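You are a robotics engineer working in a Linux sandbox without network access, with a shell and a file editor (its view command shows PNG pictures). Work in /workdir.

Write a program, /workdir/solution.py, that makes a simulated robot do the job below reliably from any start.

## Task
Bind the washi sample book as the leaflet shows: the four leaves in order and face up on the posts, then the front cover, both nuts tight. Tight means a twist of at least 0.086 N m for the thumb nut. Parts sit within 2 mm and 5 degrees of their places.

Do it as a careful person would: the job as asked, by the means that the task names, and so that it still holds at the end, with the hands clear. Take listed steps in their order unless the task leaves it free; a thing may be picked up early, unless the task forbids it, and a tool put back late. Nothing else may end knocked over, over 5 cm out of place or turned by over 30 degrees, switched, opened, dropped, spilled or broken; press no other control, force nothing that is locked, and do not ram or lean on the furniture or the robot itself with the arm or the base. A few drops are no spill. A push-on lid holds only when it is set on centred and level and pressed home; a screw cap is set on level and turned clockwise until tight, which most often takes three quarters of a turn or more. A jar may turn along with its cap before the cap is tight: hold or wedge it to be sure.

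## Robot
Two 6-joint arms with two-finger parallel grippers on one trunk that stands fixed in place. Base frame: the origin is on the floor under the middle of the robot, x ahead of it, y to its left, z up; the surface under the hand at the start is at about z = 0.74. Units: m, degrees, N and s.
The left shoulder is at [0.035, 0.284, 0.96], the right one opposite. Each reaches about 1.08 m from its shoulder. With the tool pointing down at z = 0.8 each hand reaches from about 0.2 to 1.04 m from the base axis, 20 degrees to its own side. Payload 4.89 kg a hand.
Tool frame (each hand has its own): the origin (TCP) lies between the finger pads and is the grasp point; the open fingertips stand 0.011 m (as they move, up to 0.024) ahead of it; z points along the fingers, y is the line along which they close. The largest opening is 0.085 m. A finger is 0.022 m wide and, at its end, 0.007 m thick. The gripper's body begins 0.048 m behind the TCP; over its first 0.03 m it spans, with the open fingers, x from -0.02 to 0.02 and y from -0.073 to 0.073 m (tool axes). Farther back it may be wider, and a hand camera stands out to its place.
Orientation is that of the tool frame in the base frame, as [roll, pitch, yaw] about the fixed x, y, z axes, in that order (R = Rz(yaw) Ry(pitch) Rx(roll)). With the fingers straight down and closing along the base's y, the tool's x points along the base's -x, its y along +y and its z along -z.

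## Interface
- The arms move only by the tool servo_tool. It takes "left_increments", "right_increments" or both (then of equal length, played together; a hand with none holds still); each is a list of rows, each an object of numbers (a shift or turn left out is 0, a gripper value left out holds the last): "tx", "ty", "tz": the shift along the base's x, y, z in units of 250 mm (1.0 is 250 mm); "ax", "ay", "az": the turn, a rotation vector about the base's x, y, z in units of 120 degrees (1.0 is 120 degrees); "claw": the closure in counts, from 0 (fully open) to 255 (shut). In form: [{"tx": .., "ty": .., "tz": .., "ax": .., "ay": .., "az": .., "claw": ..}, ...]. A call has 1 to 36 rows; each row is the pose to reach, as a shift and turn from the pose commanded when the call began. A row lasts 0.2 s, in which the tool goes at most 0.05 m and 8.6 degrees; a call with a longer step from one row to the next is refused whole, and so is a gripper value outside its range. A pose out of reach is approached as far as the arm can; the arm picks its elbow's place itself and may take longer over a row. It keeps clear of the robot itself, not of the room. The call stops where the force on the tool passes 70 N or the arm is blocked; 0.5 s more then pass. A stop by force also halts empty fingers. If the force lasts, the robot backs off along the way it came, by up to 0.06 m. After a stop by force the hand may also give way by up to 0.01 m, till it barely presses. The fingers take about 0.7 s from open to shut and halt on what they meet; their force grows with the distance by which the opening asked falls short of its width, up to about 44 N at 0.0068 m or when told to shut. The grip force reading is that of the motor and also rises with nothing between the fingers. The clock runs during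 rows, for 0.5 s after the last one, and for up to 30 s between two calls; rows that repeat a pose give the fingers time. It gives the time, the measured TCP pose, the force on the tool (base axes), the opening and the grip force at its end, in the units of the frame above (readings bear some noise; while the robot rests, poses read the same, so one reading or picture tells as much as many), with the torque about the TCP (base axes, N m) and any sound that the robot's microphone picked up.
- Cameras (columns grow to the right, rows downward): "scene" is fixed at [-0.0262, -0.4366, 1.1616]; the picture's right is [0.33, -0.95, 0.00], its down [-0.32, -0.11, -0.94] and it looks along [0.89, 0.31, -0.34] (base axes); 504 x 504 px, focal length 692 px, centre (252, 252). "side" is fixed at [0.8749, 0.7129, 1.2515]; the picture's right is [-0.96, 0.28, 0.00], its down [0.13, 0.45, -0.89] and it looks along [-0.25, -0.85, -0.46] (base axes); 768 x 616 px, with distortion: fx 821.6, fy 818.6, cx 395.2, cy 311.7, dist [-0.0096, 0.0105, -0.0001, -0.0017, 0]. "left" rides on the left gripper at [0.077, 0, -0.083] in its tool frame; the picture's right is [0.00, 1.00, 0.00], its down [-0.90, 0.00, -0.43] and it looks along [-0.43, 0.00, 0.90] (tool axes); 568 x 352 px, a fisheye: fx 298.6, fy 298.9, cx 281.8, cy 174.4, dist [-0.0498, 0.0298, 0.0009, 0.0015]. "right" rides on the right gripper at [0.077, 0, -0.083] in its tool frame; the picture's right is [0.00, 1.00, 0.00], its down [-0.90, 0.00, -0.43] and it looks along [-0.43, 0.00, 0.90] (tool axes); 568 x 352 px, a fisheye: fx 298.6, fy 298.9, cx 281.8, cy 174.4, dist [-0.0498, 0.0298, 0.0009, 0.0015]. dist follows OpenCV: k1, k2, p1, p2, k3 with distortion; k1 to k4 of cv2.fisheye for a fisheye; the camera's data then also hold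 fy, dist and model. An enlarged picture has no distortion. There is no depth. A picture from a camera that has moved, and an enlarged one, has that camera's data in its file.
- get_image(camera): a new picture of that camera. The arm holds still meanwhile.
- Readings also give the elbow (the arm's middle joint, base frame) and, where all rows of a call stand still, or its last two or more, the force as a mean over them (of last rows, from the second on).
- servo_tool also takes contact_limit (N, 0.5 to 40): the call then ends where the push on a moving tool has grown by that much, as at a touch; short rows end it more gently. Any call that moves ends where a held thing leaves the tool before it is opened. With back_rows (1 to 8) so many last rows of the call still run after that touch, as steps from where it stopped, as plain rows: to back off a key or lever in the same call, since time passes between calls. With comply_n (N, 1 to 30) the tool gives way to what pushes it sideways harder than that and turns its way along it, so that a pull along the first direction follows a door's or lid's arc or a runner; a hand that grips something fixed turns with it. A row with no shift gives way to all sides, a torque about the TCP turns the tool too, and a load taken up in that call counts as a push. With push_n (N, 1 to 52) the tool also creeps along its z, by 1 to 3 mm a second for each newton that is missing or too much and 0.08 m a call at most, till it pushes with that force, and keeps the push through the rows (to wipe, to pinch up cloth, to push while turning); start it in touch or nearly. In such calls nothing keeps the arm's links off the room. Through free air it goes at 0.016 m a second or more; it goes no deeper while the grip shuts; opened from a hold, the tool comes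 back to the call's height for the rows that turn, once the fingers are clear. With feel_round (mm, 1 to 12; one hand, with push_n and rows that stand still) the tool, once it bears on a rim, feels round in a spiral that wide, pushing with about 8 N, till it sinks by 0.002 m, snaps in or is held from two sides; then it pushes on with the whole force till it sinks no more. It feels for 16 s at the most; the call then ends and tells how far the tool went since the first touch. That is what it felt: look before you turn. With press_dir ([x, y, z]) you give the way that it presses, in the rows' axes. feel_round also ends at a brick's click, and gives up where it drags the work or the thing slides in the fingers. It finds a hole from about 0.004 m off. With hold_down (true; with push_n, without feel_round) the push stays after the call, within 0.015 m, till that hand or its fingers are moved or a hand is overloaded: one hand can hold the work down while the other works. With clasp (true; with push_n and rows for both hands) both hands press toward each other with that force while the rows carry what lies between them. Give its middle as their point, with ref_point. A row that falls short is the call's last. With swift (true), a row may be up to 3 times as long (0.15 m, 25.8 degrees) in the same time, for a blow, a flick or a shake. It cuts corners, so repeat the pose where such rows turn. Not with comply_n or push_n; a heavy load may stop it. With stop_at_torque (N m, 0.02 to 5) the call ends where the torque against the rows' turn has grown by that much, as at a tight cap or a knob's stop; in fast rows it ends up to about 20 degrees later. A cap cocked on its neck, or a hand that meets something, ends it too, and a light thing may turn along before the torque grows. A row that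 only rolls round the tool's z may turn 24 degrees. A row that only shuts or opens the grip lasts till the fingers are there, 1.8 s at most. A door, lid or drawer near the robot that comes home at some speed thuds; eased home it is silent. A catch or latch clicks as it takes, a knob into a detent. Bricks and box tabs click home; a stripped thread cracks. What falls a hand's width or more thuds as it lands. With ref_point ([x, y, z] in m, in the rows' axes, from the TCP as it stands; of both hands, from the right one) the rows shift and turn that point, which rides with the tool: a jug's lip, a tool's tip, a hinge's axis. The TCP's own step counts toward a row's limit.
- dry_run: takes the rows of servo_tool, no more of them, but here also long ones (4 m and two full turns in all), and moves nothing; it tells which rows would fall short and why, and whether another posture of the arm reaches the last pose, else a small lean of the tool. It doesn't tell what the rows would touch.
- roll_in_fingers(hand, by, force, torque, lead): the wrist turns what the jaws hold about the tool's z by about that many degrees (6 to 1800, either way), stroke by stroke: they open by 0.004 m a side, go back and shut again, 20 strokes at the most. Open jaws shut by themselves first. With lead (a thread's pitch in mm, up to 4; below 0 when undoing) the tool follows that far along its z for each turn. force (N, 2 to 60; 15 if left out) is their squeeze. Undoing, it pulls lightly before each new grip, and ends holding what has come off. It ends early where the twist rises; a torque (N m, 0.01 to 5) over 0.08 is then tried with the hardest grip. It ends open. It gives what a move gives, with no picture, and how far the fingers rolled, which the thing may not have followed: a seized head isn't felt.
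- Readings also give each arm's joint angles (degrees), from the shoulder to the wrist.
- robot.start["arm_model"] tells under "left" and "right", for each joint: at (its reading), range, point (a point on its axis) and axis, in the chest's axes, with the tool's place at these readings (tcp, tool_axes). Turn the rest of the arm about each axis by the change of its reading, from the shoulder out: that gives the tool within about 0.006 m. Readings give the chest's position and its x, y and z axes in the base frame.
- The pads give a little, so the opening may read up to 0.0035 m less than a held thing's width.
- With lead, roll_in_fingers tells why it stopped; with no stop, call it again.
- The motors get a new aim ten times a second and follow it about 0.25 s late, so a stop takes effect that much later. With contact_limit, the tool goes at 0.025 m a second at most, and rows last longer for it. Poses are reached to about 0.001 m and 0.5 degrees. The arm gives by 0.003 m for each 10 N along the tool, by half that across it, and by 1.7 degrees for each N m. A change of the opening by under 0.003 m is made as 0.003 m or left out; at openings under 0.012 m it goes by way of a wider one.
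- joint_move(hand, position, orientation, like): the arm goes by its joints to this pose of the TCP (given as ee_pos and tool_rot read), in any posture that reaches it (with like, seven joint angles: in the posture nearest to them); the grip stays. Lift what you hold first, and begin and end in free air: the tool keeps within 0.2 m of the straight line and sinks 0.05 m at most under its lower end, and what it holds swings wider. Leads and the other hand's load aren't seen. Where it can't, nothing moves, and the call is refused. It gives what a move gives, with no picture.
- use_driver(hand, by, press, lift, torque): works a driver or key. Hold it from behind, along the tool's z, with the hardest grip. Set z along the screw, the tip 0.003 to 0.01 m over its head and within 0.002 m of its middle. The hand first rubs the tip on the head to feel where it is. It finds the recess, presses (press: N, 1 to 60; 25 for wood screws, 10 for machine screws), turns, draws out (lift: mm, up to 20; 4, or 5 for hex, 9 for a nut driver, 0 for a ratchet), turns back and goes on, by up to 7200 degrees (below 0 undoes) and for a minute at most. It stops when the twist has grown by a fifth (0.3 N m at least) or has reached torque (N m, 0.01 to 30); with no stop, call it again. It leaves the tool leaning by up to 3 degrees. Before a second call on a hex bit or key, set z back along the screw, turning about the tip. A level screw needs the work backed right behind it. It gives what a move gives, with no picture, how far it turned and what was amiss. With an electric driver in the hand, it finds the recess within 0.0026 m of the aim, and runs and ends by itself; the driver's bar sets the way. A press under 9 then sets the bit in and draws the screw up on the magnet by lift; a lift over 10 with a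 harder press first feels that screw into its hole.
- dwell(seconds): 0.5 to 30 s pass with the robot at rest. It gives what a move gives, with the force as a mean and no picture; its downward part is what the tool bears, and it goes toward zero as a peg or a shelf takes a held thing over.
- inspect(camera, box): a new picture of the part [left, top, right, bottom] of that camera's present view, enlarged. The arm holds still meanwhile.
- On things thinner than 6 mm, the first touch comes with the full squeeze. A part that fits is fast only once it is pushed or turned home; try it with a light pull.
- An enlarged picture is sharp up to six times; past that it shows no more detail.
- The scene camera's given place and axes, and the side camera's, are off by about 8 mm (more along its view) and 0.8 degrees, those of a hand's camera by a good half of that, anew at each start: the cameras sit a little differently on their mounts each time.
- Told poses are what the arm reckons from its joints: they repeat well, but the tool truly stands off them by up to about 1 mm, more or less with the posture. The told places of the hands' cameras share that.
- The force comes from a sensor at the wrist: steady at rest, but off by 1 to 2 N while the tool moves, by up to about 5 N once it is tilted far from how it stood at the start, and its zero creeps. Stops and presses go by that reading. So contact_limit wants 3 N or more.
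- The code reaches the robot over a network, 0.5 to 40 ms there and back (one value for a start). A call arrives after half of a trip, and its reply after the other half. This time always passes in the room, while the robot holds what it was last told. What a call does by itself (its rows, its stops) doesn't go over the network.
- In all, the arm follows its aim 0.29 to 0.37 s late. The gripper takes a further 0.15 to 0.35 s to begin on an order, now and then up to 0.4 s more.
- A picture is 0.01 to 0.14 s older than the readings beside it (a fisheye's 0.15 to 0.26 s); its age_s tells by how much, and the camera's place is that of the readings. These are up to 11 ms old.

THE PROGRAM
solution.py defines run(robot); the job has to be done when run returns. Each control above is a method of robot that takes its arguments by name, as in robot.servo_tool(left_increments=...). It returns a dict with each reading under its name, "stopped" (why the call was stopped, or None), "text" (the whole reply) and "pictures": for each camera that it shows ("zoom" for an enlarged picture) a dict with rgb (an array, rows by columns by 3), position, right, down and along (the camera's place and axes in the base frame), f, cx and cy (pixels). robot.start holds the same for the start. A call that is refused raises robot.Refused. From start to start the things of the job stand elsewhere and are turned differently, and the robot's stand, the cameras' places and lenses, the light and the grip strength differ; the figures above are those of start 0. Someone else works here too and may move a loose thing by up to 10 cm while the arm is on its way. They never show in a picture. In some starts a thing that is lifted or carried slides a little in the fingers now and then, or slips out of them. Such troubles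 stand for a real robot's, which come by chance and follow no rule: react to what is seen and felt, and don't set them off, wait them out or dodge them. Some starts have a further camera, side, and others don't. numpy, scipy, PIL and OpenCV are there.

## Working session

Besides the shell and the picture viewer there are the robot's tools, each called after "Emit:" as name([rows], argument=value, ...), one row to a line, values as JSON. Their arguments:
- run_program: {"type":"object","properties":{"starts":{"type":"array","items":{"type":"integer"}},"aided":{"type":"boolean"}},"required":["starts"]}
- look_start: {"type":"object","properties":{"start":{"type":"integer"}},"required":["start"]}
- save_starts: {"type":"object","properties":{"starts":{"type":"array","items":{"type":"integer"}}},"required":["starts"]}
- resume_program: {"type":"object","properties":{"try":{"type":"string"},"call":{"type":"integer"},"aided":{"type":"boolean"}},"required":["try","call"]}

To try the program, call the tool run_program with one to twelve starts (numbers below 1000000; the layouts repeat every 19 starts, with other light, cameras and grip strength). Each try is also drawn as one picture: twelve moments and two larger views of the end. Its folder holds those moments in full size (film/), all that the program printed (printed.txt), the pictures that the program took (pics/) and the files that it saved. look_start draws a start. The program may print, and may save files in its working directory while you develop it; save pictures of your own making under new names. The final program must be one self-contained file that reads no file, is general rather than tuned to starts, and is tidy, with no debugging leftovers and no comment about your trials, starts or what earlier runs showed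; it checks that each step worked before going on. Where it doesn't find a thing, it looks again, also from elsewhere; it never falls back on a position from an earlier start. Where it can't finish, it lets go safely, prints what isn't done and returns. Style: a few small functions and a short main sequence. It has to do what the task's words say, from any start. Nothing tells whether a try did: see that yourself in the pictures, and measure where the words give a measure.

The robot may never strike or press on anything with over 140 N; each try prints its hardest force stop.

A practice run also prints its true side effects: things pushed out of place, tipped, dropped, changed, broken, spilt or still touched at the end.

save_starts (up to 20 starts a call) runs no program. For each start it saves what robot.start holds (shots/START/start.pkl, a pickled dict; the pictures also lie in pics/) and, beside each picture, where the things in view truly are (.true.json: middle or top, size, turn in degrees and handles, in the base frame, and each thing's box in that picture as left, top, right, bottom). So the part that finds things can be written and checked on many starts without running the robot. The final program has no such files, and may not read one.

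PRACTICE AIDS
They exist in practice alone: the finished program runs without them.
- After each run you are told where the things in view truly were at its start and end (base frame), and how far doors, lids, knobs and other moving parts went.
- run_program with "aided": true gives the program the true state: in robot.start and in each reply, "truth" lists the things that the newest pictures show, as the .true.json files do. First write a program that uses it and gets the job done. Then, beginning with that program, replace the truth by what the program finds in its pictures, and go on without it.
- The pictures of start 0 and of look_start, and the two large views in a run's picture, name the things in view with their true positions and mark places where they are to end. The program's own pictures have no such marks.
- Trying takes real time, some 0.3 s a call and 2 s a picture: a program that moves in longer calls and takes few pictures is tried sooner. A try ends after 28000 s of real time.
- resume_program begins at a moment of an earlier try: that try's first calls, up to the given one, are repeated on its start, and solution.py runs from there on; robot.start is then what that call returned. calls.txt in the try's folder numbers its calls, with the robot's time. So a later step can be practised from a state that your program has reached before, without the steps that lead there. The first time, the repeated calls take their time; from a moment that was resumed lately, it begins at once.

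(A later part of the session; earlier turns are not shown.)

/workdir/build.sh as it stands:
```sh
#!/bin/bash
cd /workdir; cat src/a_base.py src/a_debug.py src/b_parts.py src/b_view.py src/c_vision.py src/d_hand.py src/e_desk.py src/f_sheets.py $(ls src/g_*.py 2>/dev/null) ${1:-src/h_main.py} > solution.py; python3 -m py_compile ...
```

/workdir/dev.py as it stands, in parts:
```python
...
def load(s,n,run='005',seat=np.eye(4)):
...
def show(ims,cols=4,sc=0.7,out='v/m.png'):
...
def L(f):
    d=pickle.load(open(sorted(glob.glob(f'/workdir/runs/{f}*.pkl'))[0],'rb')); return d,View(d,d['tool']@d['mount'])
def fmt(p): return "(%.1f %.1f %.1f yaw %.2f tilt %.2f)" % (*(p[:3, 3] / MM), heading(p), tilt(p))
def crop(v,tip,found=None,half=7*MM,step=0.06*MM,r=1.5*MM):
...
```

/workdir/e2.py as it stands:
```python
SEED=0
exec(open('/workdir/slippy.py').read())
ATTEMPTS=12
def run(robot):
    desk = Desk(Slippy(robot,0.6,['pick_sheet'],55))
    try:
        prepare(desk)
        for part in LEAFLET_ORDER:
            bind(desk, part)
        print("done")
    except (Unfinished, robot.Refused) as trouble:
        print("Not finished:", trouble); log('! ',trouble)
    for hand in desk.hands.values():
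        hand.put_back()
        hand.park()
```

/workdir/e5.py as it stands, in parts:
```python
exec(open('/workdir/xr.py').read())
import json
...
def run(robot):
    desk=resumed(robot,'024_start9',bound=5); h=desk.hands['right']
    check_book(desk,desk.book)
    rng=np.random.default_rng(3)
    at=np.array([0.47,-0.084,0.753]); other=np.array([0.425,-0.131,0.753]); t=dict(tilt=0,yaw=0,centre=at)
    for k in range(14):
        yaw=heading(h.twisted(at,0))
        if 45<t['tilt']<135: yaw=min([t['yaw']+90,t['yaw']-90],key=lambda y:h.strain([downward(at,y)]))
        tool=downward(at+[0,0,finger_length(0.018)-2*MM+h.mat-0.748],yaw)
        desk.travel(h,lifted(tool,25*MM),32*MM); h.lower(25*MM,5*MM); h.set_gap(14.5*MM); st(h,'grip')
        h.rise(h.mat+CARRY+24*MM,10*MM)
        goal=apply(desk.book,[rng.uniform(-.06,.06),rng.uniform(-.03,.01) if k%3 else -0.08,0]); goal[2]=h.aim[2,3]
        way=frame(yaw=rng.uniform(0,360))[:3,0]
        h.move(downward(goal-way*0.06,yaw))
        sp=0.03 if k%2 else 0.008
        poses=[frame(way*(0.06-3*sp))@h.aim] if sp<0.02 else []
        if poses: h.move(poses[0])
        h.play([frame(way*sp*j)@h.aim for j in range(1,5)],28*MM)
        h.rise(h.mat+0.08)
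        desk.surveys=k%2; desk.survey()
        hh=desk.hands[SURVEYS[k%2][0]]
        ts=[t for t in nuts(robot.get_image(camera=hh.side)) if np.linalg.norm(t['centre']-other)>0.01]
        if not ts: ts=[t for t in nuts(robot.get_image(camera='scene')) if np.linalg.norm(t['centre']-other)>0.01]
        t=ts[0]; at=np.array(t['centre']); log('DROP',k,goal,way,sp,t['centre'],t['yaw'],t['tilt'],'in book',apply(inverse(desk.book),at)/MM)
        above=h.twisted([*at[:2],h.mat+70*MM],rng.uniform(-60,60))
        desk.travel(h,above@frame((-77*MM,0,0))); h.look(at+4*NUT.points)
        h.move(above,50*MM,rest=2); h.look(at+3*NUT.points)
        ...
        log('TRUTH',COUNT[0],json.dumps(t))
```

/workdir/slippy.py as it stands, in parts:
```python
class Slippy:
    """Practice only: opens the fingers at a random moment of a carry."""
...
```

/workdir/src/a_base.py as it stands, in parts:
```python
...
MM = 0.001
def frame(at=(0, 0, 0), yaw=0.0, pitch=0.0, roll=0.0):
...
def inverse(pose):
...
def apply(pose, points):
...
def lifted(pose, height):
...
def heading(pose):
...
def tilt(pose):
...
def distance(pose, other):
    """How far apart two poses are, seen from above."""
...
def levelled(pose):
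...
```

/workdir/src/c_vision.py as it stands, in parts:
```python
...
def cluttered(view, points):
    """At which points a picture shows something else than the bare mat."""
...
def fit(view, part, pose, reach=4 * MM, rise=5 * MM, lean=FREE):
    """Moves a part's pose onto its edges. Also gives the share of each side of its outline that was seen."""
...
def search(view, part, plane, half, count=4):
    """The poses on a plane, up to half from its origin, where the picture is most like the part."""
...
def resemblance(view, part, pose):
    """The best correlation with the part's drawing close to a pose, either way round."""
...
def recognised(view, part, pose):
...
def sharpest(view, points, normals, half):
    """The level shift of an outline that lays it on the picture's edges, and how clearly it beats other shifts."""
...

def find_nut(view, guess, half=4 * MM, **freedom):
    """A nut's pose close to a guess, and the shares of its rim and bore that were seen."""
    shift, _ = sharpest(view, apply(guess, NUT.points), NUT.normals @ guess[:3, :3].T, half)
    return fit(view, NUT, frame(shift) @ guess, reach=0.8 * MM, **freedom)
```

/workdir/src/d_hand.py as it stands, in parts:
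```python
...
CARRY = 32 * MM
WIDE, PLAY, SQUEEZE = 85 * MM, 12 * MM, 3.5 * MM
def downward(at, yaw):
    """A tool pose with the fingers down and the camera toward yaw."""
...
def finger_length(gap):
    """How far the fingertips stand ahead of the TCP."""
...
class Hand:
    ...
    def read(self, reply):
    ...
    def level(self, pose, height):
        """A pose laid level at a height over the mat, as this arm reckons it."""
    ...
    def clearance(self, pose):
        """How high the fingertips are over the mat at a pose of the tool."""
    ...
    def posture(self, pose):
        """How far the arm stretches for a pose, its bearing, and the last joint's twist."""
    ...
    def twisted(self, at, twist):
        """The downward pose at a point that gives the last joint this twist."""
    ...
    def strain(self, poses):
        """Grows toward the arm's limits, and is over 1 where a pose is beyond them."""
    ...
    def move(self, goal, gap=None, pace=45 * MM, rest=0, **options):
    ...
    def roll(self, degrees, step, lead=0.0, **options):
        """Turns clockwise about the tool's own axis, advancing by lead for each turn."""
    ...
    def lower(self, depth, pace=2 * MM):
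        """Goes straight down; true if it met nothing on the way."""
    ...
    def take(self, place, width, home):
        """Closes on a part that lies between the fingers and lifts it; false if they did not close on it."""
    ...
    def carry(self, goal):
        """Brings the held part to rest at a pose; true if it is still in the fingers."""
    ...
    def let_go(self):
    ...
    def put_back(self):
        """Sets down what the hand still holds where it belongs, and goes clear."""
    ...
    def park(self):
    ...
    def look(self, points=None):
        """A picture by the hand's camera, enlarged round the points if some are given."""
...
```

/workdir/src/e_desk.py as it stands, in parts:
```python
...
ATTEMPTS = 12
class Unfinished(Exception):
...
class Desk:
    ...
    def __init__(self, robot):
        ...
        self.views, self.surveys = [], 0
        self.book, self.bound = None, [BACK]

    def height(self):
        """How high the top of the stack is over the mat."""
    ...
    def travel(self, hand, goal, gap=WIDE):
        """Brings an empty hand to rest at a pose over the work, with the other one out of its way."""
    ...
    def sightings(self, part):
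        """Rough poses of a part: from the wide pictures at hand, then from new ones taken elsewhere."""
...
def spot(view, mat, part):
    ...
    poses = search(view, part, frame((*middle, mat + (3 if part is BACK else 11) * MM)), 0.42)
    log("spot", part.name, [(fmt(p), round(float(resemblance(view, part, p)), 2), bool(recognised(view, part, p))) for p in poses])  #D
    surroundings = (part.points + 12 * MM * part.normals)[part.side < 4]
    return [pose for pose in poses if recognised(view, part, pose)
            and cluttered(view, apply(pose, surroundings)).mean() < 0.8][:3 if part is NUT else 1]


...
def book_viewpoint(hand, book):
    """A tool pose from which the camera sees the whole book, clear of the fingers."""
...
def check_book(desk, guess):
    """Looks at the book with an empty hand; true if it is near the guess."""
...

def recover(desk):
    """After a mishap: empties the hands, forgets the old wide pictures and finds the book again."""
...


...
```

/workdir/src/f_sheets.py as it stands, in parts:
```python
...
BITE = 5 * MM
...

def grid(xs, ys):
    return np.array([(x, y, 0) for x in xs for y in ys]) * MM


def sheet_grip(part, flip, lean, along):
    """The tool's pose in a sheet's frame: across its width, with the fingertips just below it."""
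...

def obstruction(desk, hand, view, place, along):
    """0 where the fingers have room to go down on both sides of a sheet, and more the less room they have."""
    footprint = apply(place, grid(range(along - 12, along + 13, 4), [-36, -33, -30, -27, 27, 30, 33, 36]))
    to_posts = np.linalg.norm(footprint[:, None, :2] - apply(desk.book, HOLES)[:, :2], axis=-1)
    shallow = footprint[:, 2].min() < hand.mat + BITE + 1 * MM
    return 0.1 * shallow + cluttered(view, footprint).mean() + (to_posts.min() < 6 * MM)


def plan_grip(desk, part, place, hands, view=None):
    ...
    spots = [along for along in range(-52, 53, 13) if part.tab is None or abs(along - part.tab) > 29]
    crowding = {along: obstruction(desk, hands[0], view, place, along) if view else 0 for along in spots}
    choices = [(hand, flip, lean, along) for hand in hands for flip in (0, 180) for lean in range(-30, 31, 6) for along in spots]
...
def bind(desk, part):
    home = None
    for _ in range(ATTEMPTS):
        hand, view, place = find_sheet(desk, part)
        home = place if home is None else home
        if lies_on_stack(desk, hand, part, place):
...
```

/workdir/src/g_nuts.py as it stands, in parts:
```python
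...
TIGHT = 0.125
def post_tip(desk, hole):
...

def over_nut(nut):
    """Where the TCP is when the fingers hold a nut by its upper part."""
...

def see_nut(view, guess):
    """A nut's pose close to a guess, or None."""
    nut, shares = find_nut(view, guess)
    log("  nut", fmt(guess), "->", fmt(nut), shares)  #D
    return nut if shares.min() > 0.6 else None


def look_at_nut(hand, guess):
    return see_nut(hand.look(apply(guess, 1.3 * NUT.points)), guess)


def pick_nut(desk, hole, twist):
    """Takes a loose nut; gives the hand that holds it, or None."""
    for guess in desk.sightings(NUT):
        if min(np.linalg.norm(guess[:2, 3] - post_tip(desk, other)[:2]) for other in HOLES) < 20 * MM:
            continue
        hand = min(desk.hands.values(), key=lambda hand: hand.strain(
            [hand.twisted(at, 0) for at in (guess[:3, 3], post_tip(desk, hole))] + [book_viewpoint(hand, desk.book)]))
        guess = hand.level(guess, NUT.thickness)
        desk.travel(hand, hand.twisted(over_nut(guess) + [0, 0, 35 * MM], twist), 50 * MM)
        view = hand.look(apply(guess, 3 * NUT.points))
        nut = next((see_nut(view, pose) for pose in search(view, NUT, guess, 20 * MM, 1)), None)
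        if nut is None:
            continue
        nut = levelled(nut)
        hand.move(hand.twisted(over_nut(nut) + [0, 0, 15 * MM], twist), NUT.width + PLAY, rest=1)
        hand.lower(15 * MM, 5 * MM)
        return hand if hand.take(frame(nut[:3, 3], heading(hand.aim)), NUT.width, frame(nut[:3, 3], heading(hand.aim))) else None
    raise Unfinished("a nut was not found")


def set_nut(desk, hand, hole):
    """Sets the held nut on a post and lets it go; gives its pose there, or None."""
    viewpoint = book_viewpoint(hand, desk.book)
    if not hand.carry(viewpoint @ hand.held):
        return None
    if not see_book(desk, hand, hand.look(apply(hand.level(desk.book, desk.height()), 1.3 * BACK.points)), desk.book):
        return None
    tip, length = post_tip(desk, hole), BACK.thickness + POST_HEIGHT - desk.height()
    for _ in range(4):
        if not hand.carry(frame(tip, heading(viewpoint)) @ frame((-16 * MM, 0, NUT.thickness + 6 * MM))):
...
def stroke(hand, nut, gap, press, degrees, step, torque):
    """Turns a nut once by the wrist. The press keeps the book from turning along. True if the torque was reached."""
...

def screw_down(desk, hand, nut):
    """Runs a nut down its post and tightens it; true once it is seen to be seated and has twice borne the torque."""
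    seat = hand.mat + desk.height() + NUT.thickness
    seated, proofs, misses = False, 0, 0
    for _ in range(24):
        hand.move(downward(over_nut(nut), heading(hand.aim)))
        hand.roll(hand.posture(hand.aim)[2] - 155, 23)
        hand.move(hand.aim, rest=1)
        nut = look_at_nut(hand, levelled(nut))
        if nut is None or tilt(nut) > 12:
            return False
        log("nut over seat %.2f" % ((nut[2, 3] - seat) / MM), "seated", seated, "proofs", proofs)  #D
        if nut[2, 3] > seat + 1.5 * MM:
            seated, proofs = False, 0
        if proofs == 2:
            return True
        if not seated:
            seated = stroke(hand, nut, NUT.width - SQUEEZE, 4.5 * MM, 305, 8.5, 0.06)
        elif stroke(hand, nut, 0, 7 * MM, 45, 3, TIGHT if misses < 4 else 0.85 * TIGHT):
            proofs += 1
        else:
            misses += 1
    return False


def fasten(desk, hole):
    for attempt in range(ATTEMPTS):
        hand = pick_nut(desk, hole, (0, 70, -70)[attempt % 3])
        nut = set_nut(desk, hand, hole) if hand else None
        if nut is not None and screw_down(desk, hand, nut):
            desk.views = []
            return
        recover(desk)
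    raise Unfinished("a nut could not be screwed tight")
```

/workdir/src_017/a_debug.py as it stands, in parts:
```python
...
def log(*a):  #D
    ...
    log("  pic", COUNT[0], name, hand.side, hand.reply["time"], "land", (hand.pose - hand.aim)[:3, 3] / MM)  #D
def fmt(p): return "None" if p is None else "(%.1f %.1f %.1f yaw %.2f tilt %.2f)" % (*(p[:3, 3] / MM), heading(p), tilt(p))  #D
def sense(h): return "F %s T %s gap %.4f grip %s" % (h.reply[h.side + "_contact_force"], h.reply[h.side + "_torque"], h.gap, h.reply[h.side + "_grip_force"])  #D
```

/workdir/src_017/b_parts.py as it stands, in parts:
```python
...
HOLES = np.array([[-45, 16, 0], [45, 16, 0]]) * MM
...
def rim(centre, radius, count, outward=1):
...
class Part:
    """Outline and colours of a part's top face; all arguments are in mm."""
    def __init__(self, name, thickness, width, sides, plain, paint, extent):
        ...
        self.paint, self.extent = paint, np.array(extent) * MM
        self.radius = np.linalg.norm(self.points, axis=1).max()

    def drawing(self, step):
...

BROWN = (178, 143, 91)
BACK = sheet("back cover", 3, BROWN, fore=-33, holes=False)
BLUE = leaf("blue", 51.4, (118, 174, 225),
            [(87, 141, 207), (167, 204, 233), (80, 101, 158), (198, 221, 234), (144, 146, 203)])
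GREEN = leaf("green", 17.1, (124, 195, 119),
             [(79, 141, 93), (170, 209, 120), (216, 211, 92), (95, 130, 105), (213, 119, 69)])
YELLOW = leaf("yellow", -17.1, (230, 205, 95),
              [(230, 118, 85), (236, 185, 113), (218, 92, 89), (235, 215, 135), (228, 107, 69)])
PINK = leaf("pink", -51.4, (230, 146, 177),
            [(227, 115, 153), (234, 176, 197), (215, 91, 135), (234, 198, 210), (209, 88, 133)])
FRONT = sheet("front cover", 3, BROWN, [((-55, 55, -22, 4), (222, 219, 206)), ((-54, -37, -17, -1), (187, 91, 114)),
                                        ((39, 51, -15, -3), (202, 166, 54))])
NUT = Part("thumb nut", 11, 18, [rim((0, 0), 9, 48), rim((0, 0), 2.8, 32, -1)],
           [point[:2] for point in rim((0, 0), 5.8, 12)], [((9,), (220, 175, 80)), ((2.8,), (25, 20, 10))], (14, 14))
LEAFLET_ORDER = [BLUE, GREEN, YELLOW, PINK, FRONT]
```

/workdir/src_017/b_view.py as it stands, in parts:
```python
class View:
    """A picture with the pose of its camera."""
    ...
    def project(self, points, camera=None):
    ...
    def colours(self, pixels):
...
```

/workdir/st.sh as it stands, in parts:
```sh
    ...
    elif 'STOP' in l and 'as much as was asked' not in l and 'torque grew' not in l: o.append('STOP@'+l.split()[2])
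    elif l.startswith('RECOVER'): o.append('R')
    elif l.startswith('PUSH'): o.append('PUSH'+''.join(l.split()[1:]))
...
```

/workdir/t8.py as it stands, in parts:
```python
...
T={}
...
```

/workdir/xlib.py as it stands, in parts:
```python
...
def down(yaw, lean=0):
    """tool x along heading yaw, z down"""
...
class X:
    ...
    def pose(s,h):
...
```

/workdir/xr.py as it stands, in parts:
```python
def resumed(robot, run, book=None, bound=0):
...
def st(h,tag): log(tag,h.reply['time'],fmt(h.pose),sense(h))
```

```bash
cd /workdir && cat > t9.py <<'E'
from t8 import *
def grooves(view, plane, half, sat, hp, bl):
    step = 0.2 * MM
    plan = view.plan(plane, half, step)
    red, green, blue = np.moveaxis(cv2.blur(plan,(5,5)), -1, 0)
    g=np.log(plan[...,0]+15)
    if hp: g=g-cv2.medianBlur(g,5)
    slope = cv2.Sobel(g, -1, 1, 0) + 1j * cv2.Sobel(g, -1, 0, 1)
    grain = slope ** 2 / (abs(slope) ** 2 + sat ** 2) * (blue < bl * red) * (green > 0.55 * red)* (green < 0.85 * red)
    grain = cv2.GaussianBlur(np.dstack([grain.real, grain.imag]), (0, 0), 3 * MM / step) @ [1, 1j]
    row, column = np.unravel_index(abs(grain).argmax(), grain.shape)
    return plane @ frame((np.array([column, row, len(plan) // 2]) - len(plan) // 2) * step, np.angle(grain[row, column], True) / 2), abs(grain).max(),plan,abs(grain)
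neg=sorted(glob.glob('runs/01[67]_*/p*set_nut.pkl'))
neg=[f for f in neg if pickle.load(open(f,'rb'))['tool'][2,3]>0.80][::3]
for sat,hp,bl in ((.3,0,.5),(.12,0,.5),(.12,0,.43),(.05,1,.5),(.12,0,.6)):
  out=[];ims=[]
  for n,t in T.items():
    d,v=L(f'026_start9/p{n:03d}'); c=np.array(t['centre']); base=t['foot_top_z'][0]+d['mat']-0.748
    g,s,plan,gr=grooves(v,frame((*c[:2],base+16*MM)),35*MM,sat,hp,bl)
    out.append('%.2f'%s+('(%.0f)'%(np.linalg.norm(g[:2,3]-c[:2])/MM) if t['tilt']==90 else ''))
    ims+=[plan,np.dstack([gr*300]*3).clip(0,255)]
  o=[]
  for f in neg:
    d=pickle.load(open(f,'rb')); v=View(d,d['tool']@d['mount']); c=apply(d['tool'],(45*MM,0,0))
    g,s,plan,gr=grooves(v,frame((*c[:2],d['mat']+30*MM)),70*MM,sat,hp,bl); o.append(s)
  print(sat,hp,bl,*out,'|',np.array(o))
  if (sat,hp,bl)==(.12,0,.5): show(ims[4:],6,0.8)
E
python3 t9.py
```

```text
0.3 0 0.5 0.00 0.18 0.18 0.22 0.22 0.23 0.20 0.48(2) 0.38(5) 0.40(5) 0.36(5) 0.38(4) 0.39(6) 0.47(5) | [0.36 0.34 0.3  0.32 0.3  0.27 0.33 0.22 0.22 0.24 0.3  0.3  0.34 0.25 0.2  0.27 0.32]
0.12 0 0.5 0.00 0.29 0.26 0.26 0.27 0.29 0.26 0.59(2) 0.53(4) 0.56(4) 0.52(4) 0.55(3) 0.51(6) 0.61(2) | [0.53 0.43 0.41 0.37 0.39 0.34 0.43 0.37 0.34 0.37 0.37 0.38 0.41 0.4  0.29 0.38 0.37]
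0.12 0 0.43 0.00 0.23 0.14 0.24 0.24 0.26 0.24 0.56(2) 0.52(4) 0.55(4) 0.52(5) 0.54(4) 0.50(6) 0.59(3) | [0.52 0.43 0.37 0.37 0.36 0.34 0.38 0.3  0.34 0.35 0.37 0.35 0.41 0.39 0.29 0.37 0.37]
0.05 1 0.5 0.00 0.11 0.10 0.13 0.16 0.12 0.11 0.44(3) 0.46(5) 0.46(3) 0.49(5) 0.42(5) 0.44(6) 0.54(4) | [0.17 0.3  0.19 0.31 0.25 0.3  0.32 0.27 0.28 0.17 0.33 0.07 0.36 0.18 0.28 0.19 0.35]
0.12 0 0.6 0.00 0.29 0.29 0.28 0.30 0.32 0.28 0.61(2) 0.53(4) 0.56(4) 0.53(4) 0.55(3) 0.51(6) 0.61(2) | [0.55 0.43 0.45 0.38 0.42 0.35 0.47 0.46 0.34 0.37 0.37 0.4  0.41 0.42 0.3  0.4  0.38]
```

View /workdir/v/m.png

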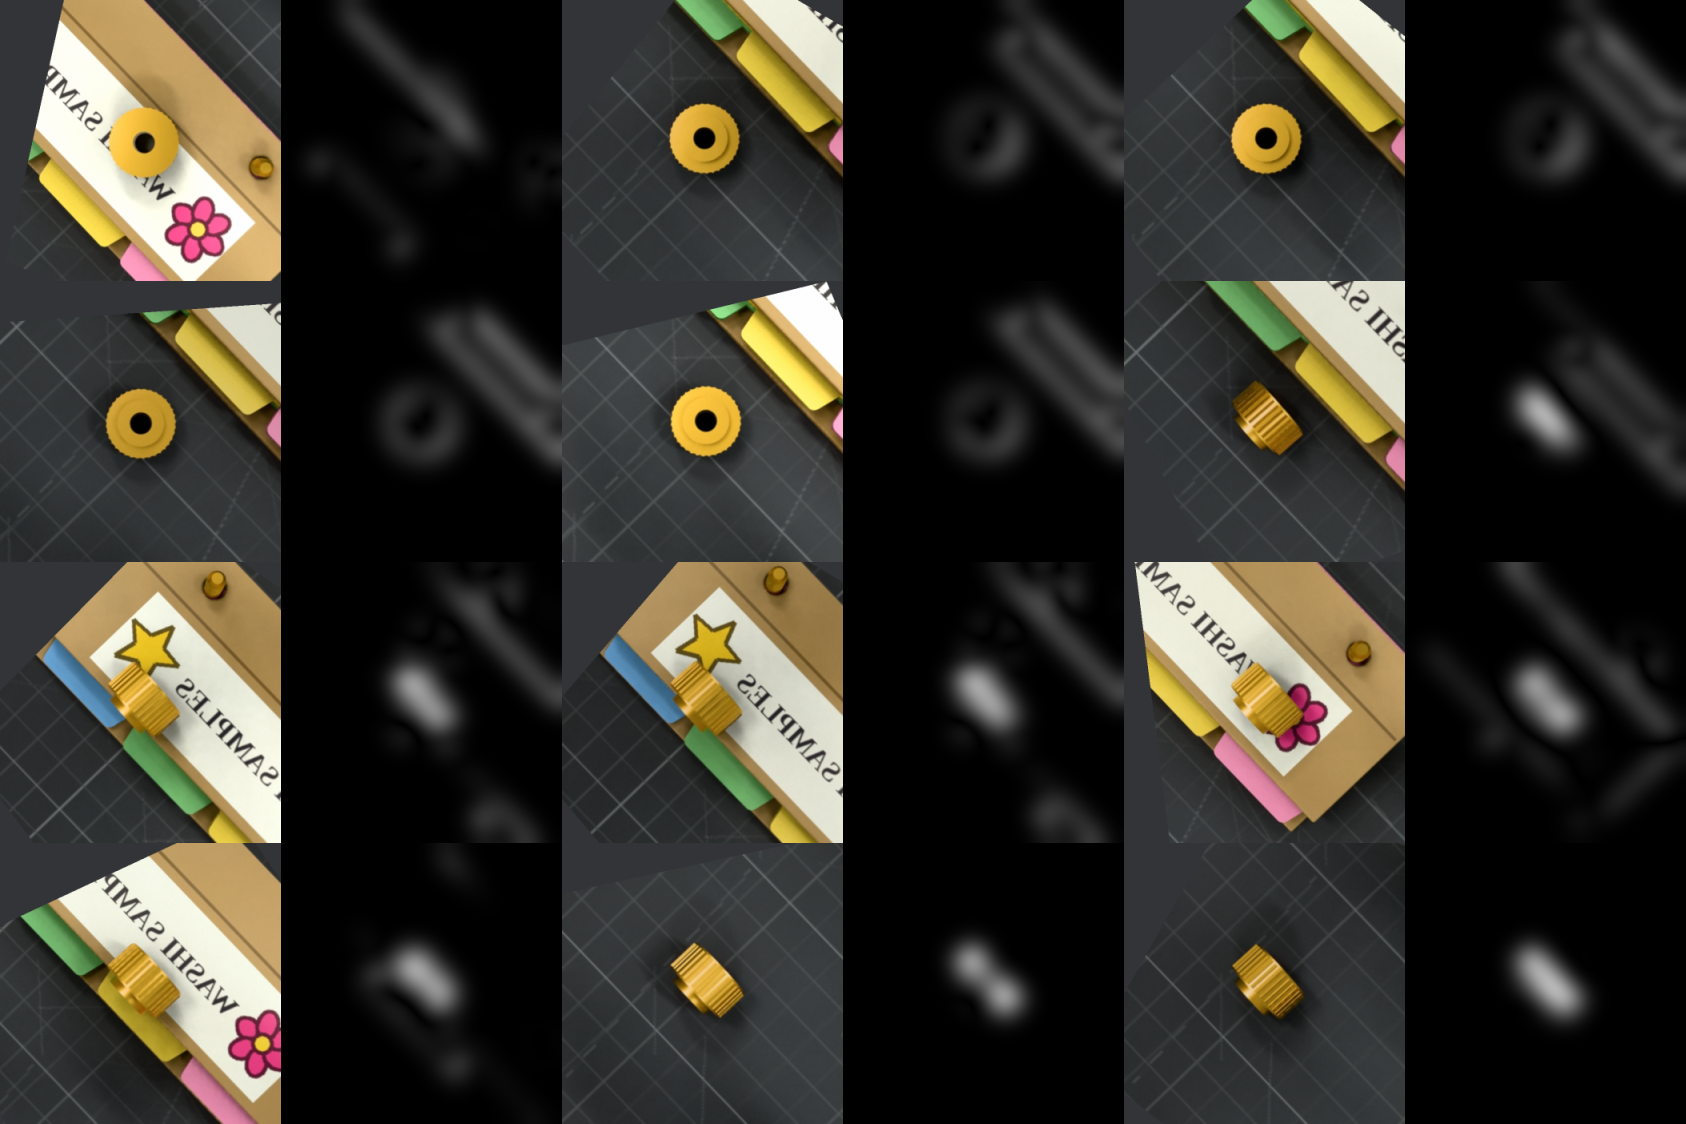

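```bash
cd /workdir && cp -r src src_026 && python3 - <<'E'
import re
def sub(f,a,b,n=1):
    s=open(f).read(); assert s.count(a)>=1,(f,a); open(f,'w').write(s.replace(a,b) if n==0 else s.replace(a,b,n))
sub('src/b_parts.py','''NUT = Part("thumb nut", 11, 18, [rim((0, 0), 9, 48), rim((0, 0), 2.8, 32, -1)],
           [point[:2] for point in rim((0, 0), 5.8, 12)], [((9,), (220, 175, 80)), ((2.8,), (25, 20, 10))], (14, 14))
LEAFLET_ORDER = [BLUE, GREEN, YELLOW, PINK, FRONT]
''','''LEAFLET_ORDER = [BLUE, GREEN, YELLOW, PINK, FRONT]
NUT = nut_face("thumb nut", 14)
BORE = nut_face("thumb nut's middle", 6)
KNURL = 8 * MM  # the height of a nut without the collar under it
''')
sub('src/b_parts.py','''BROWN = (178''','''def nut_face(name, extent):
    return Part(name, 11, 18, [rim((0, 0), 9, 48), rim((0, 0), 2.8, 32, -1)], [p[:2] for p in rim((0, 0), 5.8, 12)],
                [((9,), (220, 175, 80)), ((2.8,), (25, 20, 10))], (extent, extent))


BROWN = (178''')
sub('src/b_parts.py','''        self.radius = np.linalg.norm(self.points, axis=1).max()
''','''        self.round = len(sides) < 4
''')
sub('src/c_vision.py','part is NUT','part.round',0)
sub('src/e_desk.py','part is NUT','part.round',0)
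sub('src/c_vision.py','''    rivals = [] if part.round else [BACK, *LEAFLET_ORDER]
    return resemblance(view, part, pose) > max([0.62, *(resemblance(view, other, pose) - 0.03 for other in rivals)])
''','''    rivals = [resemblance(view, other, pose) - 0.03 for other in [BACK, *LEAFLET_ORDER] if other is not part]
    return resemblance(view, part, pose) > max(0.62, *rivals)
''')
sub('src/e_desk.py','''    return [pose for pose in poses if recognised(view, part, pose)
''','''    return [pose for pose in poses if (part.round or recognised(view, part, pose))
''')
sub('src/e_desk.py',", bool(recognised(view, part, p))) for p",") for p")
sub('src/c_vision.py','''def find_nut(view, guess, half=4 * MM, **freedom):
    """A nut's pose close to a guess, and the shares of its rim and bore that were seen."""
    shift, _ = sharpest(view, apply(guess, NUT.points), NUT.normals @ guess[:3, :3].T, half)
    return fit(view, NUT, frame(shift) @ guess, reach=0.8 * MM, **freedom)
''','''def fit_nut(view, guess):
    """The pose of a standing nut close to a guess, and the shares of its rim and bore that were seen."""
    shift, _ = sharpest(view, apply(guess, NUT.points), NUT.normals @ guess[:3, :3].T, 4 * MM)
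    return fit(view, NUT, frame(shift) @ guess, reach=0.8 * MM)


def find_grooves(view, plane, half):
    """Where a picture shows brass with fine parallel grooves, with x along them, and how clearly."""
    step = 0.2 * MM
    plan = view.plan(plane, half, step)
    red, green, blue = np.moveaxis(cv2.blur(plan, (5, 5)), -1, 0)
    brass = (blue < 0.5 * red) & (green > 0.55 * red) & (green < 0.85 * red)
    fine = np.log(plan[..., 0] + 15) - cv2.medianBlur(np.log(plan[..., 0] + 15), 5)
    slope = cv2.Sobel(fine, -1, 1, 0) + 1j * cv2.Sobel(fine, -1, 0, 1)
    grain = -brass.astype(float) * slope ** 2 / (abs(slope) ** 2 + 0.05 ** 2)
    grain = cv2.GaussianBlur(np.dstack([grain.real, grain.imag]), (0, 0), 3 * MM / step) @ [1, 1j]
    row, column = np.unravel_index(abs(grain).argmax(), grain.shape)
    at = np.array([column - len(plan) // 2, row - len(plan) // 2, 0]) * step
    return plane @ frame(at, np.angle(grain[row, column], deg=True) / 2), abs(grain).max()


def fit_lying_nut(view, guess):
    """The pose of a nut that lies on its side near a guess, with its axis along the guess's x, either way round."""
    outline = [(0, y, z, 1, 0, 0) for y, z, *_ in rim((0, 0), 9, 32) if z > 0]
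    outline += [(-8, y, z, 1, 0, 0) for y, z, *_ in rim((0, 0), 9, 32) if z > 0]
    outline += [(-11, y, z, 1, 0, 0) for y, z, *_ in rim((0, 0), 6, 32) if z > 0]
    outline += [(x, side * (9 if x > -8 else 6), 0, 0, 1, 0) for x in np.arange(-10.5, 0) for side in (-1, 1)]
    outline, fits = np.array(outline), []
    for face in (guess @ frame(yaw=yaw) @ frame((KNURL / 2, 0, 0)) for yaw in (0, 180)):
        shift, margin = sharpest(view, apply(face, outline[:, :3] * MM), outline[:, 3:] @ face[:3, :3].T, 7 * MM)
        fits.append((margin, frame(shift) @ face @ frame(pitch=90)))
    log("  lying", [round(float(m), 2) for m, _ in fits])  #D
    return max(fits, key=lambda found: found[0])[1]


def nuts_below(view, floor, half):
    """The nuts that a picture from straight above shows on a floor. A standing one may be upside down."""
    nuts = [pose for pose in search(view, BORE, lifted(floor, NUT.thickness), half) if resemblance(view, BORE, pose) > 0.72]
    knurling, clearness = find_grooves(view, lifted(floor, 0.9 * NUT.width), half)
    log("  below", [fmt(p) for p in nuts], "grooves %.2f" % clearness)  #D
    if clearness > 0.25 and all(distance(knurling, nut) > 0.8 * NUT.width for nut in nuts):
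        nuts.append(fit_lying_nut(view, lifted(knurling, -0.4 * NUT.width)))
    return nuts
''')
E
grep -n 'radius' src/*.py | head; cat > t9.py <<'E'
from dev import *
import json
log=print
exec(open('src/c_vision.py').read())
T={}
for l in open('runs/026_start9/log.txt'):
    if l.startswith('TRUTH'): n=int(l.split()[1]); T[n-1]=json.loads(l.split(None,2)[2])
for n,t in T.items():
    d,v=L(f'026_start9/p{n:03d}'); c=np.array(t['centre']); base=t['foot_top_z'][0]+d['mat']-0.748
    t0=time.time()
    for p in nuts_below(v,frame((c[0]+.005,c[1]-.004,base)),35*MM):
        print(n,t['tilt'],(apply(p,(0,0,-5.5*MM))-c)/MM,'axis %.1f'%np.degrees(np.arctan2(p[1,2],p[0,2])),'%.2fs'%(time.time()-t0))
E
python3 t9.py
```

```text
src/b_parts.py:19:def rim(centre, radius, count, outward=1):
src/b_parts.py:21:    return [[centre[0] + radius * c, centre[1] + radius * s, outward * c, outward * s] for c, s in ways]
src/b_view.py:16:            radius = np.maximum(np.linalg.norm(flat, axis=-1, keepdims=True), 1e-9)
src/b_view.py:17:            angle = np.arctan(radius)
src/b_view.py:18:            flat = flat / radius * angle * np.polyval([*picture["dist"][3::-1], 1], angle ** 2)
  below [] grooves 0.00
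  below ['(661.0 -26.0 773.0 yaw 0.00 tilt 0.00)'] grooves 0.10
6 0 [1.  0.  0.5] axis 0.0 0.11s
  below ['(653.0 0.0 773.0 yaw 0.00 tilt 0.00)'] grooves 0.10
9 0 [1.  0.  0.5] axis 0.0 0.12s
  below ['(613.0 32.0 759.0 yaw 0.00 tilt 0.00)'] grooves 0.12
12 180 [ 0.  -1.   0.5] axis 0.0 0.08s
  below ['(613.0 32.0 759.0 yaw 0.00 tilt 0.00)'] grooves 0.13
15 180 [ 0.  -1.   0.5] axis 0.0 0.08s
  below ['(613.0 33.0 759.0 yaw 0.00 tilt 0.00)'] grooves 0.11
18 180 [0.  0.  0.5] axis 0.0 0.09s
  below ['(613.0 34.0 759.0 yaw 0.00 tilt 0.00)'] grooves 0.10
21 180 [1.  0.  0.5] axis 0.0 0.08s
  below [] grooves 0.44
  lying [2.59, 2.69]
24 90 [ 0.28 -0.03  0.  ] axis 139.1 0.18s
  below [] grooves 0.46
  lying [2.02, 1.92]
27 90 [ 0.28 -0.05 -3.  ] axis -41.9 0.23s
  below [] grooves 0.46
  lying [2.11, 1.8]
30 90 [ 0.27 -0.16 -3.  ] axis -41.2 0.21s
  below [] grooves 0.49
  lying [1.98, 1.83]
33 90 [-0.12  0.3  -3.  ] axis -41.7 0.20s
  below [] grooves 0.42
  lying [1.94, 1.86]
36 90 [ 8.24 -3.54 -3.  ] axis -42.5 0.18s
  below [] grooves 0.44
  lying [3.24, 3.0]
39 90 [ 0.1  -0.43 -4.  ] axis -43.0 0.19s
  below [] grooves 0.54
  lying [2.79, 2.61]
42 90 [-0.42 -0.2  -3.  ] axis -41.7 0.20s
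```

```bash
cd /workdir && python3 - <<'E'
s=open('src/c_vision.py').read()
a=s.index('def find_grooves'); 
s=s[:a]+'''def brassy(colours):
    red, green, blue = np.moveaxis(colours, -1, 0)
    return (blue < 0.45 * red) & (green > 0.55 * red) & (green < 0.85 * red)


def lying_nut(view, floor, half):
    """The pose of a nut that lies on its side, or None. From above, its knurling shows as fine parallel grooves."""
    step = 0.2 * MM
    plane = lifted(floor, 0.85 * NUT.width)
    plan = view.plan(plane, half, step)
    light = np.log(plan[..., 0] + 15)
    fine = light - cv2.medianBlur(light, 5)
    slope = cv2.Sobel(fine, -1, 1, 0) + 1j * cv2.Sobel(fine, -1, 0, 1)
    grain = np.where(brassy(cv2.blur(plan, (5, 5))), -slope ** 2 / (abs(slope) ** 2 + 0.05 ** 2), 0)
    grain = cv2.GaussianBlur(np.dstack([grain.real, grain.imag]), (0, 0), 3 * MM / step) @ [1, 1j]
    log("  grooves %.2f" % abs(grain).max())  #D
    if abs(grain).max() < 0.25:
        return None
    _, patches = cv2.connectedComponents(np.uint8(abs(grain) > 0.55 * abs(grain).max()))
    rows, columns = np.nonzero(patches == patches.flat[abs(grain).argmax()])
    at = np.array([columns.mean() - len(plan) // 2, rows.mean() - len(plan) // 2, 0]) * step
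    middle = plane @ frame(at, np.angle(grain[rows, columns].sum(), deg=True) / 2)
    collar = grid([-5, -5.5, -6, -6.5], range(-4, 5)) - [0, 0, 2 * MM]
    log("  collar", [brassy(view.colours(view.project(apply(pose, collar)))).mean() for pose in (middle, middle @ frame(yaw=180))])  #D
    middle = max(middle, middle @ frame(yaw=180), key=lambda pose: brassy(view.colours(view.project(apply(pose, collar)))).sum())
    return lifted(middle, -0.35 * NUT.width) @ frame((KNURL / 2, 0, 0), 0, 90)


def nuts_below(view, floor, half):
    """The nuts that a picture from straight above shows on a floor. A standing one may be upside down."""
    nuts = [pose for pose in search(view, BORE, lifted(floor, NUT.thickness), half) if resemblance(view, BORE, pose) > 0.72]
    lying = lying_nut(view, floor, half)
    log("  below", [fmt(p) for p in nuts], fmt(lying))  #D
    if lying is not None and all(distance(lying, nut) > 0.8 * NUT.width for nut in nuts):
        nuts.append(lying)
    return nuts
'''
open('src/c_vision.py','w').write(s)
s=open('src/f_sheets.py').read()
g='''def grid(xs, ys):
    return np.array([(x, y, 0) for x in xs for y in ys]) * MM


'''
open('src/f_sheets.py','w').write(s.replace(g,''))
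open('src/a_base.py','a').write('\n\n'+g.rstrip()+'\n')
s=open('dev.py').read().replace('def fmt(p): return "','def fmt(p): return "None" if p is None else "'); open('dev.py','w').write(s)
E
python3 t9.py | grep -v below
```

```text
  grooves 0.00
  grooves 0.08
6 0 [1.  0.  0.5] axis 0.0 0.08s
  grooves 0.08
9 0 [1.  0.  0.5] axis 0.0 0.06s
  grooves 0.13
12 180 [ 0.  -1.   0.5] axis 0.0 0.07s
  grooves 0.13
15 180 [ 0.  -1.   0.5] axis 0.0 0.07s
  grooves 0.12
18 180 [0.  0.  0.5] axis 0.0 0.09s
  grooves 0.10
21 180 [1.  0.  0.5] axis 0.0 0.07s
  grooves 0.43
  collar [np.float64(0.8611111111111112), np.float64(0.19444444444444445)]
24 90 [-0.93 -0.85  0.  ] axis -40.8 0.07s
  grooves 0.46
  collar [np.float64(0.8888888888888888), np.float64(0.1388888888888889)]
27 90 [-0.43 -0.33 -3.  ] axis -41.4 0.07s
  grooves 0.46
  collar [np.float64(0.8888888888888888), np.float64(0.027777777777777776)]
30 90 [-0.32 -0.5  -3.  ] axis -41.3 0.07s
  grooves 0.49
  collar [np.float64(0.8055555555555556), np.float64(0.0)]
33 90 [-0.12  0.66 -3.  ] axis -41.6 0.07s
  grooves 0.42
  collar [np.float64(0.9166666666666666), np.float64(0.0)]
36 90 [ 0.21  0.06 -3.  ] axis -42.9 0.07s
  grooves 0.43
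  collar [np.float64(0.8333333333333334), np.float64(0.0)]
39 90 [ 0.52 -0.13 -4.  ] axis -42.9 0.07s
  grooves 0.53
  collar [np.float64(0.8611111111111112), np.float64(0.16666666666666666)]
42 90 [-0.09  0.21 -3.  ] axis -41.8 0.07s
```

```bash
cd /workdir && python3 - <<'E'
def sub(f,a,b):
    s=open(f).read(); assert s.count(a)==1,(f,a,s.count(a)); open(f,'w').write(s.replace(a,b))
s=open('src/g_nuts.py').read()
a=s.index('def see_nut'); b=s.index('def set_nut')
s=s[:a]+'''def see_nut(view, guess):
    """An upright nut's pose close to a guess, or None."""
    nut, shares = fit_nut(view, guess)
    log("  nut", fmt(guess), "->", fmt(nut), shares)  #D
    return nut if shares.min() > 0.6 else None


def floor_under(desk, hand, pose):
    """The level frame under a pose: on the front cover, or else on the mat."""
    on_cover = np.all(abs((inverse(desk.book) @ pose)[:2, 3]) < [70 * MM, 26 * MM])
    return hand.level(frame(pose[:3, 3]), desk.height() if on_cover else 0)


def look_down(desk, hand, guess, other_post):
    """Looks at a place from straight above; gives the picture, and a nut that is not on the other post or None."""
    floor = floor_under(desk, hand, guess)
    desk.travel(hand, hand.twisted(floor[:3, 3] + [0, 0, 0.17], 0) @ frame(pitch=25) @ frame(-hand.mount[:3, 3]))
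    view = hand.look(apply(floor, 4 * NUT.points))
    return view, next((nut for nut in nuts_below(view, floor, 35 * MM) if distance(nut, other_post) > 6 * MM), None)


def approach_nut(desk, hand, view, nut):
    """Brings the fingers over a standing nut, where they have room beside it. Gives its exact pose, or None.
    From there the bore shows out of the rim's middle if the collar is up."""
    def cost(twist):
        footprint = apply(hand.twisted(nut[:3, 3], twist), grid(range(-12, 13, 4), [-21, -17, -13, 13, 17, 21]))
        return obstruction(desk, view, footprint) + abs(twist) / 2000

    desk.travel(hand, hand.twisted(over_nut(nut) + [0, 0, 35 * MM], min(range(-90, 91, 15), key=cost)), 50 * MM)
    view = hand.look(apply(nut, 3 * NUT.points))
    nut, (rim_seen, bore_seen) = max((fit_nut(view, lifted(nut, rise * MM)) for rise in (0, 6, -6)), key=lambda f: f[1].sum())
    log("  standing", fmt(nut), "%.2f %.2f" % (rim_seen, bore_seen))  #D
    if rim_seen < 0.6:
        return None
    nut = frame(nut[:3, 3], heading(hand.aim))
    return nut if bore_seen > 0.6 else lifted(nut, -KNURL) @ frame(pitch=180)


def find_nut(desk, hole, suspects):
    """Brings a hand over a nut for a post, looking at the suspected places first; gives the hand and the nut's pose."""
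    other_post = desk.book @ frame(hole * [-1, 1, 1])
    for guess in itertools.chain(suspects, desk.sightings(NUT), places_on_cover(desk)):
        if distance(guess, other_post) < 14 * MM:
            continue
        hand = min(desk.hands.values(), key=lambda hand: hand.strain(
            [hand.twisted(at, 0) for at in (guess[:3, 3], post_tip(desk, hole))] + [book_viewpoint(hand, desk.book)]))
        view, nut = look_down(desk, hand, guess, other_post)
        if nut is not None and distance(nut, guess) > 12 * MM:
            view, nut = look_down(desk, hand, nut, other_post)
        if nut is not None and tilt(nut) < 45:
            nut = approach_nut(desk, hand, view, nut)
        if nut is not None:
            return hand, nut
    raise Unfinished("no nut was found")


def tip_over(desk, nut, home):
    """Turns a nut that is not upright by a quarter turn toward upright, and sets it down at home."""
    def tool(middle, yaw, lean):
        return downward(middle, yaw) @ frame(pitch=lean) @ frame((-3 * MM, 0, 1 * MM - finger_length(NUT.width)))

    grip = tool(apply(nut, (0, 0, -KNURL / 2)), heading(nut @ frame(yaw=90)) - 90, -30)
    above = home[:3, 3] + [0, 0, CARRY]
    hand, release = min(((hand, tool(above, heading(hand.twisted(above, twist)), 50))
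                         for hand in desk.hands.values() for twist in (-90, 90)),
                        key=lambda choice: choice[0].strain([grip, choice[1]]))
    log("TIP", hand.side, fmt(nut), "%.2f" % hand.strain([grip, release]))  #D
    desk.travel(hand, lifted(grip, 30 * MM), NUT.width + PLAY)
    hand.lower(30 * MM, 4 * MM)
    if hand.take(nut, NUT.width, home) and hand.carry(release @ hand.held):
        hand.lower(hand.clearance(hand.pose), 3 * MM)
        hand.let_go()


def pick_nut(hand, nut, home):
    hand.move(downward(over_nut(nut) + [0, 0, 15 * MM], heading(nut)), NUT.width + PLAY, rest=1)
    hand.lower(15 * MM, 5 * MM)
    return hand.take(nut, NUT.width, home)


'''+s[b:]
a=s.index('def screw_down')
s=s[:a]+'''def screw_down(desk, hand, nut):
    """Runs a nut down its post and tightens it; true once it is seen to be seated and has twice borne the torque."""
    seat = hand.mat + desk.height() + NUT.thickness
    seated, proofs, misses = False, 0, 0
    for _ in range(24):
        hand.move(downward(over_nut(nut), heading(hand.aim)), NUT.width + PLAY)
        for twist in (155, 100, 45):
            hand.roll(hand.posture(hand.aim)[2] - twist, 23)
            hand.move(hand.aim, rest=1)
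            seen = see_nut(hand.look(apply(nut, 1.3 * NUT.points)), levelled(nut))
            if seen is not None:
                break
        if seen is None or tilt(seen) > 12:
            return False
        nut = seen
        log("nut over seat %.2f" % ((nut[2, 3] - seat) / MM), "seated", seated, "proofs", proofs)  #D
        if nut[2, 3] > seat + 1.5 * MM:
            seated, proofs = False, 0
        if proofs == 2:
            return True
        if not seated:
            seated = stroke(hand, nut, NUT.width - SQUEEZE, 4.5 * MM, twist + 150, 8.5, 0.06)
        elif stroke(hand, nut, 0, 7 * MM, 45, 3, TIGHT if misses < 4 else 0.85 * TIGHT):
            proofs += 1
        else:
            misses += 1
    return False


def fasten(desk, hole):
    suspects = []
    for _ in range(ATTEMPTS):
        hand, nut = find_nut(desk, hole, suspects)
        home = desk.homes.setdefault(NUT, nut)
        if nut[2, 2] < 0.5:
            tip_over(desk, nut, home)
            suspects = [home]
        else:
            if distance(nut, frame(post_tip(desk, hole))) > 4 * MM:
                nut = set_nut(desk, hand, hole) if pick_nut(hand, nut, home) else None
            if nut is not None and screw_down(desk, hand, nut):
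                desk.views = []
                return
            suspects = [hand.pose, *places_on_cover(desk)]
        recover(desk)
    raise Unfinished("a nut could not be screwed tight")
'''
s=s.replace('''def over_nut(nut):''','''def places_on_cover(desk):
    return [desk.book @ frame(at) for at in grid([-45, 0, 45], [0])]


def over_nut(nut):''')
open('src/g_nuts.py','w').write(s)
sub('src/f_sheets.py','''def obstruction(desk, hand, view, place, along):
    """0 where the fingers have room to go down on both sides of a sheet, and more the less room they have."""
    footprint = apply(place, grid(range(along - 12, along + 13, 4), [-36, -33, -30, -27, 27, 30, 33, 36]))
    to_posts = np.linalg.norm(footprint[:, None, :2] - apply(desk.book, HOLES)[:, :2], axis=-1)
    shallow = footprint[:, 2].min() < hand.mat + BITE + 1 * MM
    return 0.1 * shallow + cluttered(view, footprint).mean() + (to_posts.min() < 6 * MM)
''','''def lack_of_room(desk, hand, view, place, along):
    """0 where the fingers can go down on both sides of a sheet and past it."""
    footprint = apply(place, grid(range(along - 12, along + 13, 4), [-36, -33, -30, -27, 27, 30, 33, 36]))
    return obstruction(desk, view, footprint) + 0.1 * (footprint[:, 2].min() < hand.mat + BITE + 1 * MM)
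''')
sub('src/f_sheets.py','along: obstruction(desk, hands[0]','along: lack_of_room(desk, hands[0]')
sub('src/f_sheets.py','''    home = None
''','')
sub('src/f_sheets.py','home = place if home is None else home','home = desk.homes.setdefault(part, place)')
sub('src/e_desk.py','''        self.book, self.bound = None, [BACK]
''','''        self.book, self.bound, self.homes = None, [BACK], {}
''')
sub('src/e_desk.py','''def recover(desk):''','''def obstruction(desk, view, footprint):
    """0 where the fingers have room to go down on some points, and more the less room they have."""
    to_posts = np.linalg.norm(footprint[:, None, :2] - apply(desk.book, HOLES)[:, :2], axis=-1)
    return cluttered(view, footprint).mean() + (to_posts.min() < 6 * MM)


def recover(desk):''')
E
cat > e6.py <<'E'
SEED=1
exec(open('/workdir/slippy.py').read())
exec(open('/workdir/xr.py').read())
def run(robot):
    desk=resumed(Slippy(robot,0.75,['pick_nut'],40),RUN,bound=5)
    check_book(desk,desk.book)
    try:
        for hole in HOLES: fasten(desk,hole)
        print('done')
    except (Unfinished, robot.Refused) as trouble:
        print("Not finished:", trouble); log('! ',trouble)
    for hand in desk.hands.values():
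        hand.put_back(); hand.park()
RUN='024_start9'
E
./build.sh e6.py; python3 - <<'E'
s=open('/workdir/st.sh').read()
s=s.replace("    elif l.startswith('RECOVER')","    elif l.startswith('TIP'): o.append('TIP'+l.split()[8][:2])\n    elif l.startswith('RECOVER')")
open('/workdir/st.sh','w').write(s)
E
```

```text
1118 solution.py
```

Emit:
resume_program(try="024_start9", call=129)

```text
start 9: the program ran to its end; ended at 1345 s after 485 calls; force stops 0; side effects: none; picture: runs/027_start9/film.png
truly, at the start (base frame, m): back cover middle [0.639, -0.011, 0.758], turned -134.0 degrees; blue sample leaf middle [0.803, 0.129, 0.763], turned -132.0 degrees; green sample leaf middle [0.565, -0.239, 0.763], turned -137.0 degrees; yellow sample leaf middle [0.868, 0.067, 0.763], turned -136.0 degrees; pink sample leaf middle [0.738, 0.192, 0.763], turned -131.0 degrees; front cover middle [0.503, -0.179, 0.763], turned -132.0 degrees; thumb nut middle [0.47, -0.084, 0.753], turned -134.0 degrees; thumb nut middle [0.425, -0.131, 0.753], turned -134.0 degrees; short leaf rest middle [0.536, -0.211, 0.755], turned -134.0 degrees; black work mat middle [0.628, 0.0, 0.744], turned -134.0 degrees; sample book leaflet middle [0.9, -0.188, 0.873], turned -129.0 degrees; long leaf rest middle [0.806, 0.127, 0.755], turned -134.0 degrees
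truly, at the end (base frame, m): back cover middle [0.64, 0.008, 0.758], turned -171.0 degrees; blue sample leaf middle [0.64, 0.007, 0.752], turned -171.0 degrees; green sample leaf middle [0.64, 0.008, 0.754], turned -171.0 degrees; yellow sample leaf middle [0.64, 0.008, 0.756], turned -170.0 degrees; pink sample leaf middle [0.639, 0.008, 0.758], turned -170.0 degrees; front cover middle [0.641, 0.004, 0.76], turned -170.0 degrees; thumb nut middle [0.688, -0.005, 0.767], turned 94.0 degrees; thumb nut middle [0.701, -0.026, 0.757], turned 97.0 degrees; short leaf rest middle [0.536, -0.21, 0.755], turned -134.0 degrees
Not finished: a nut could not be screwed tight
```

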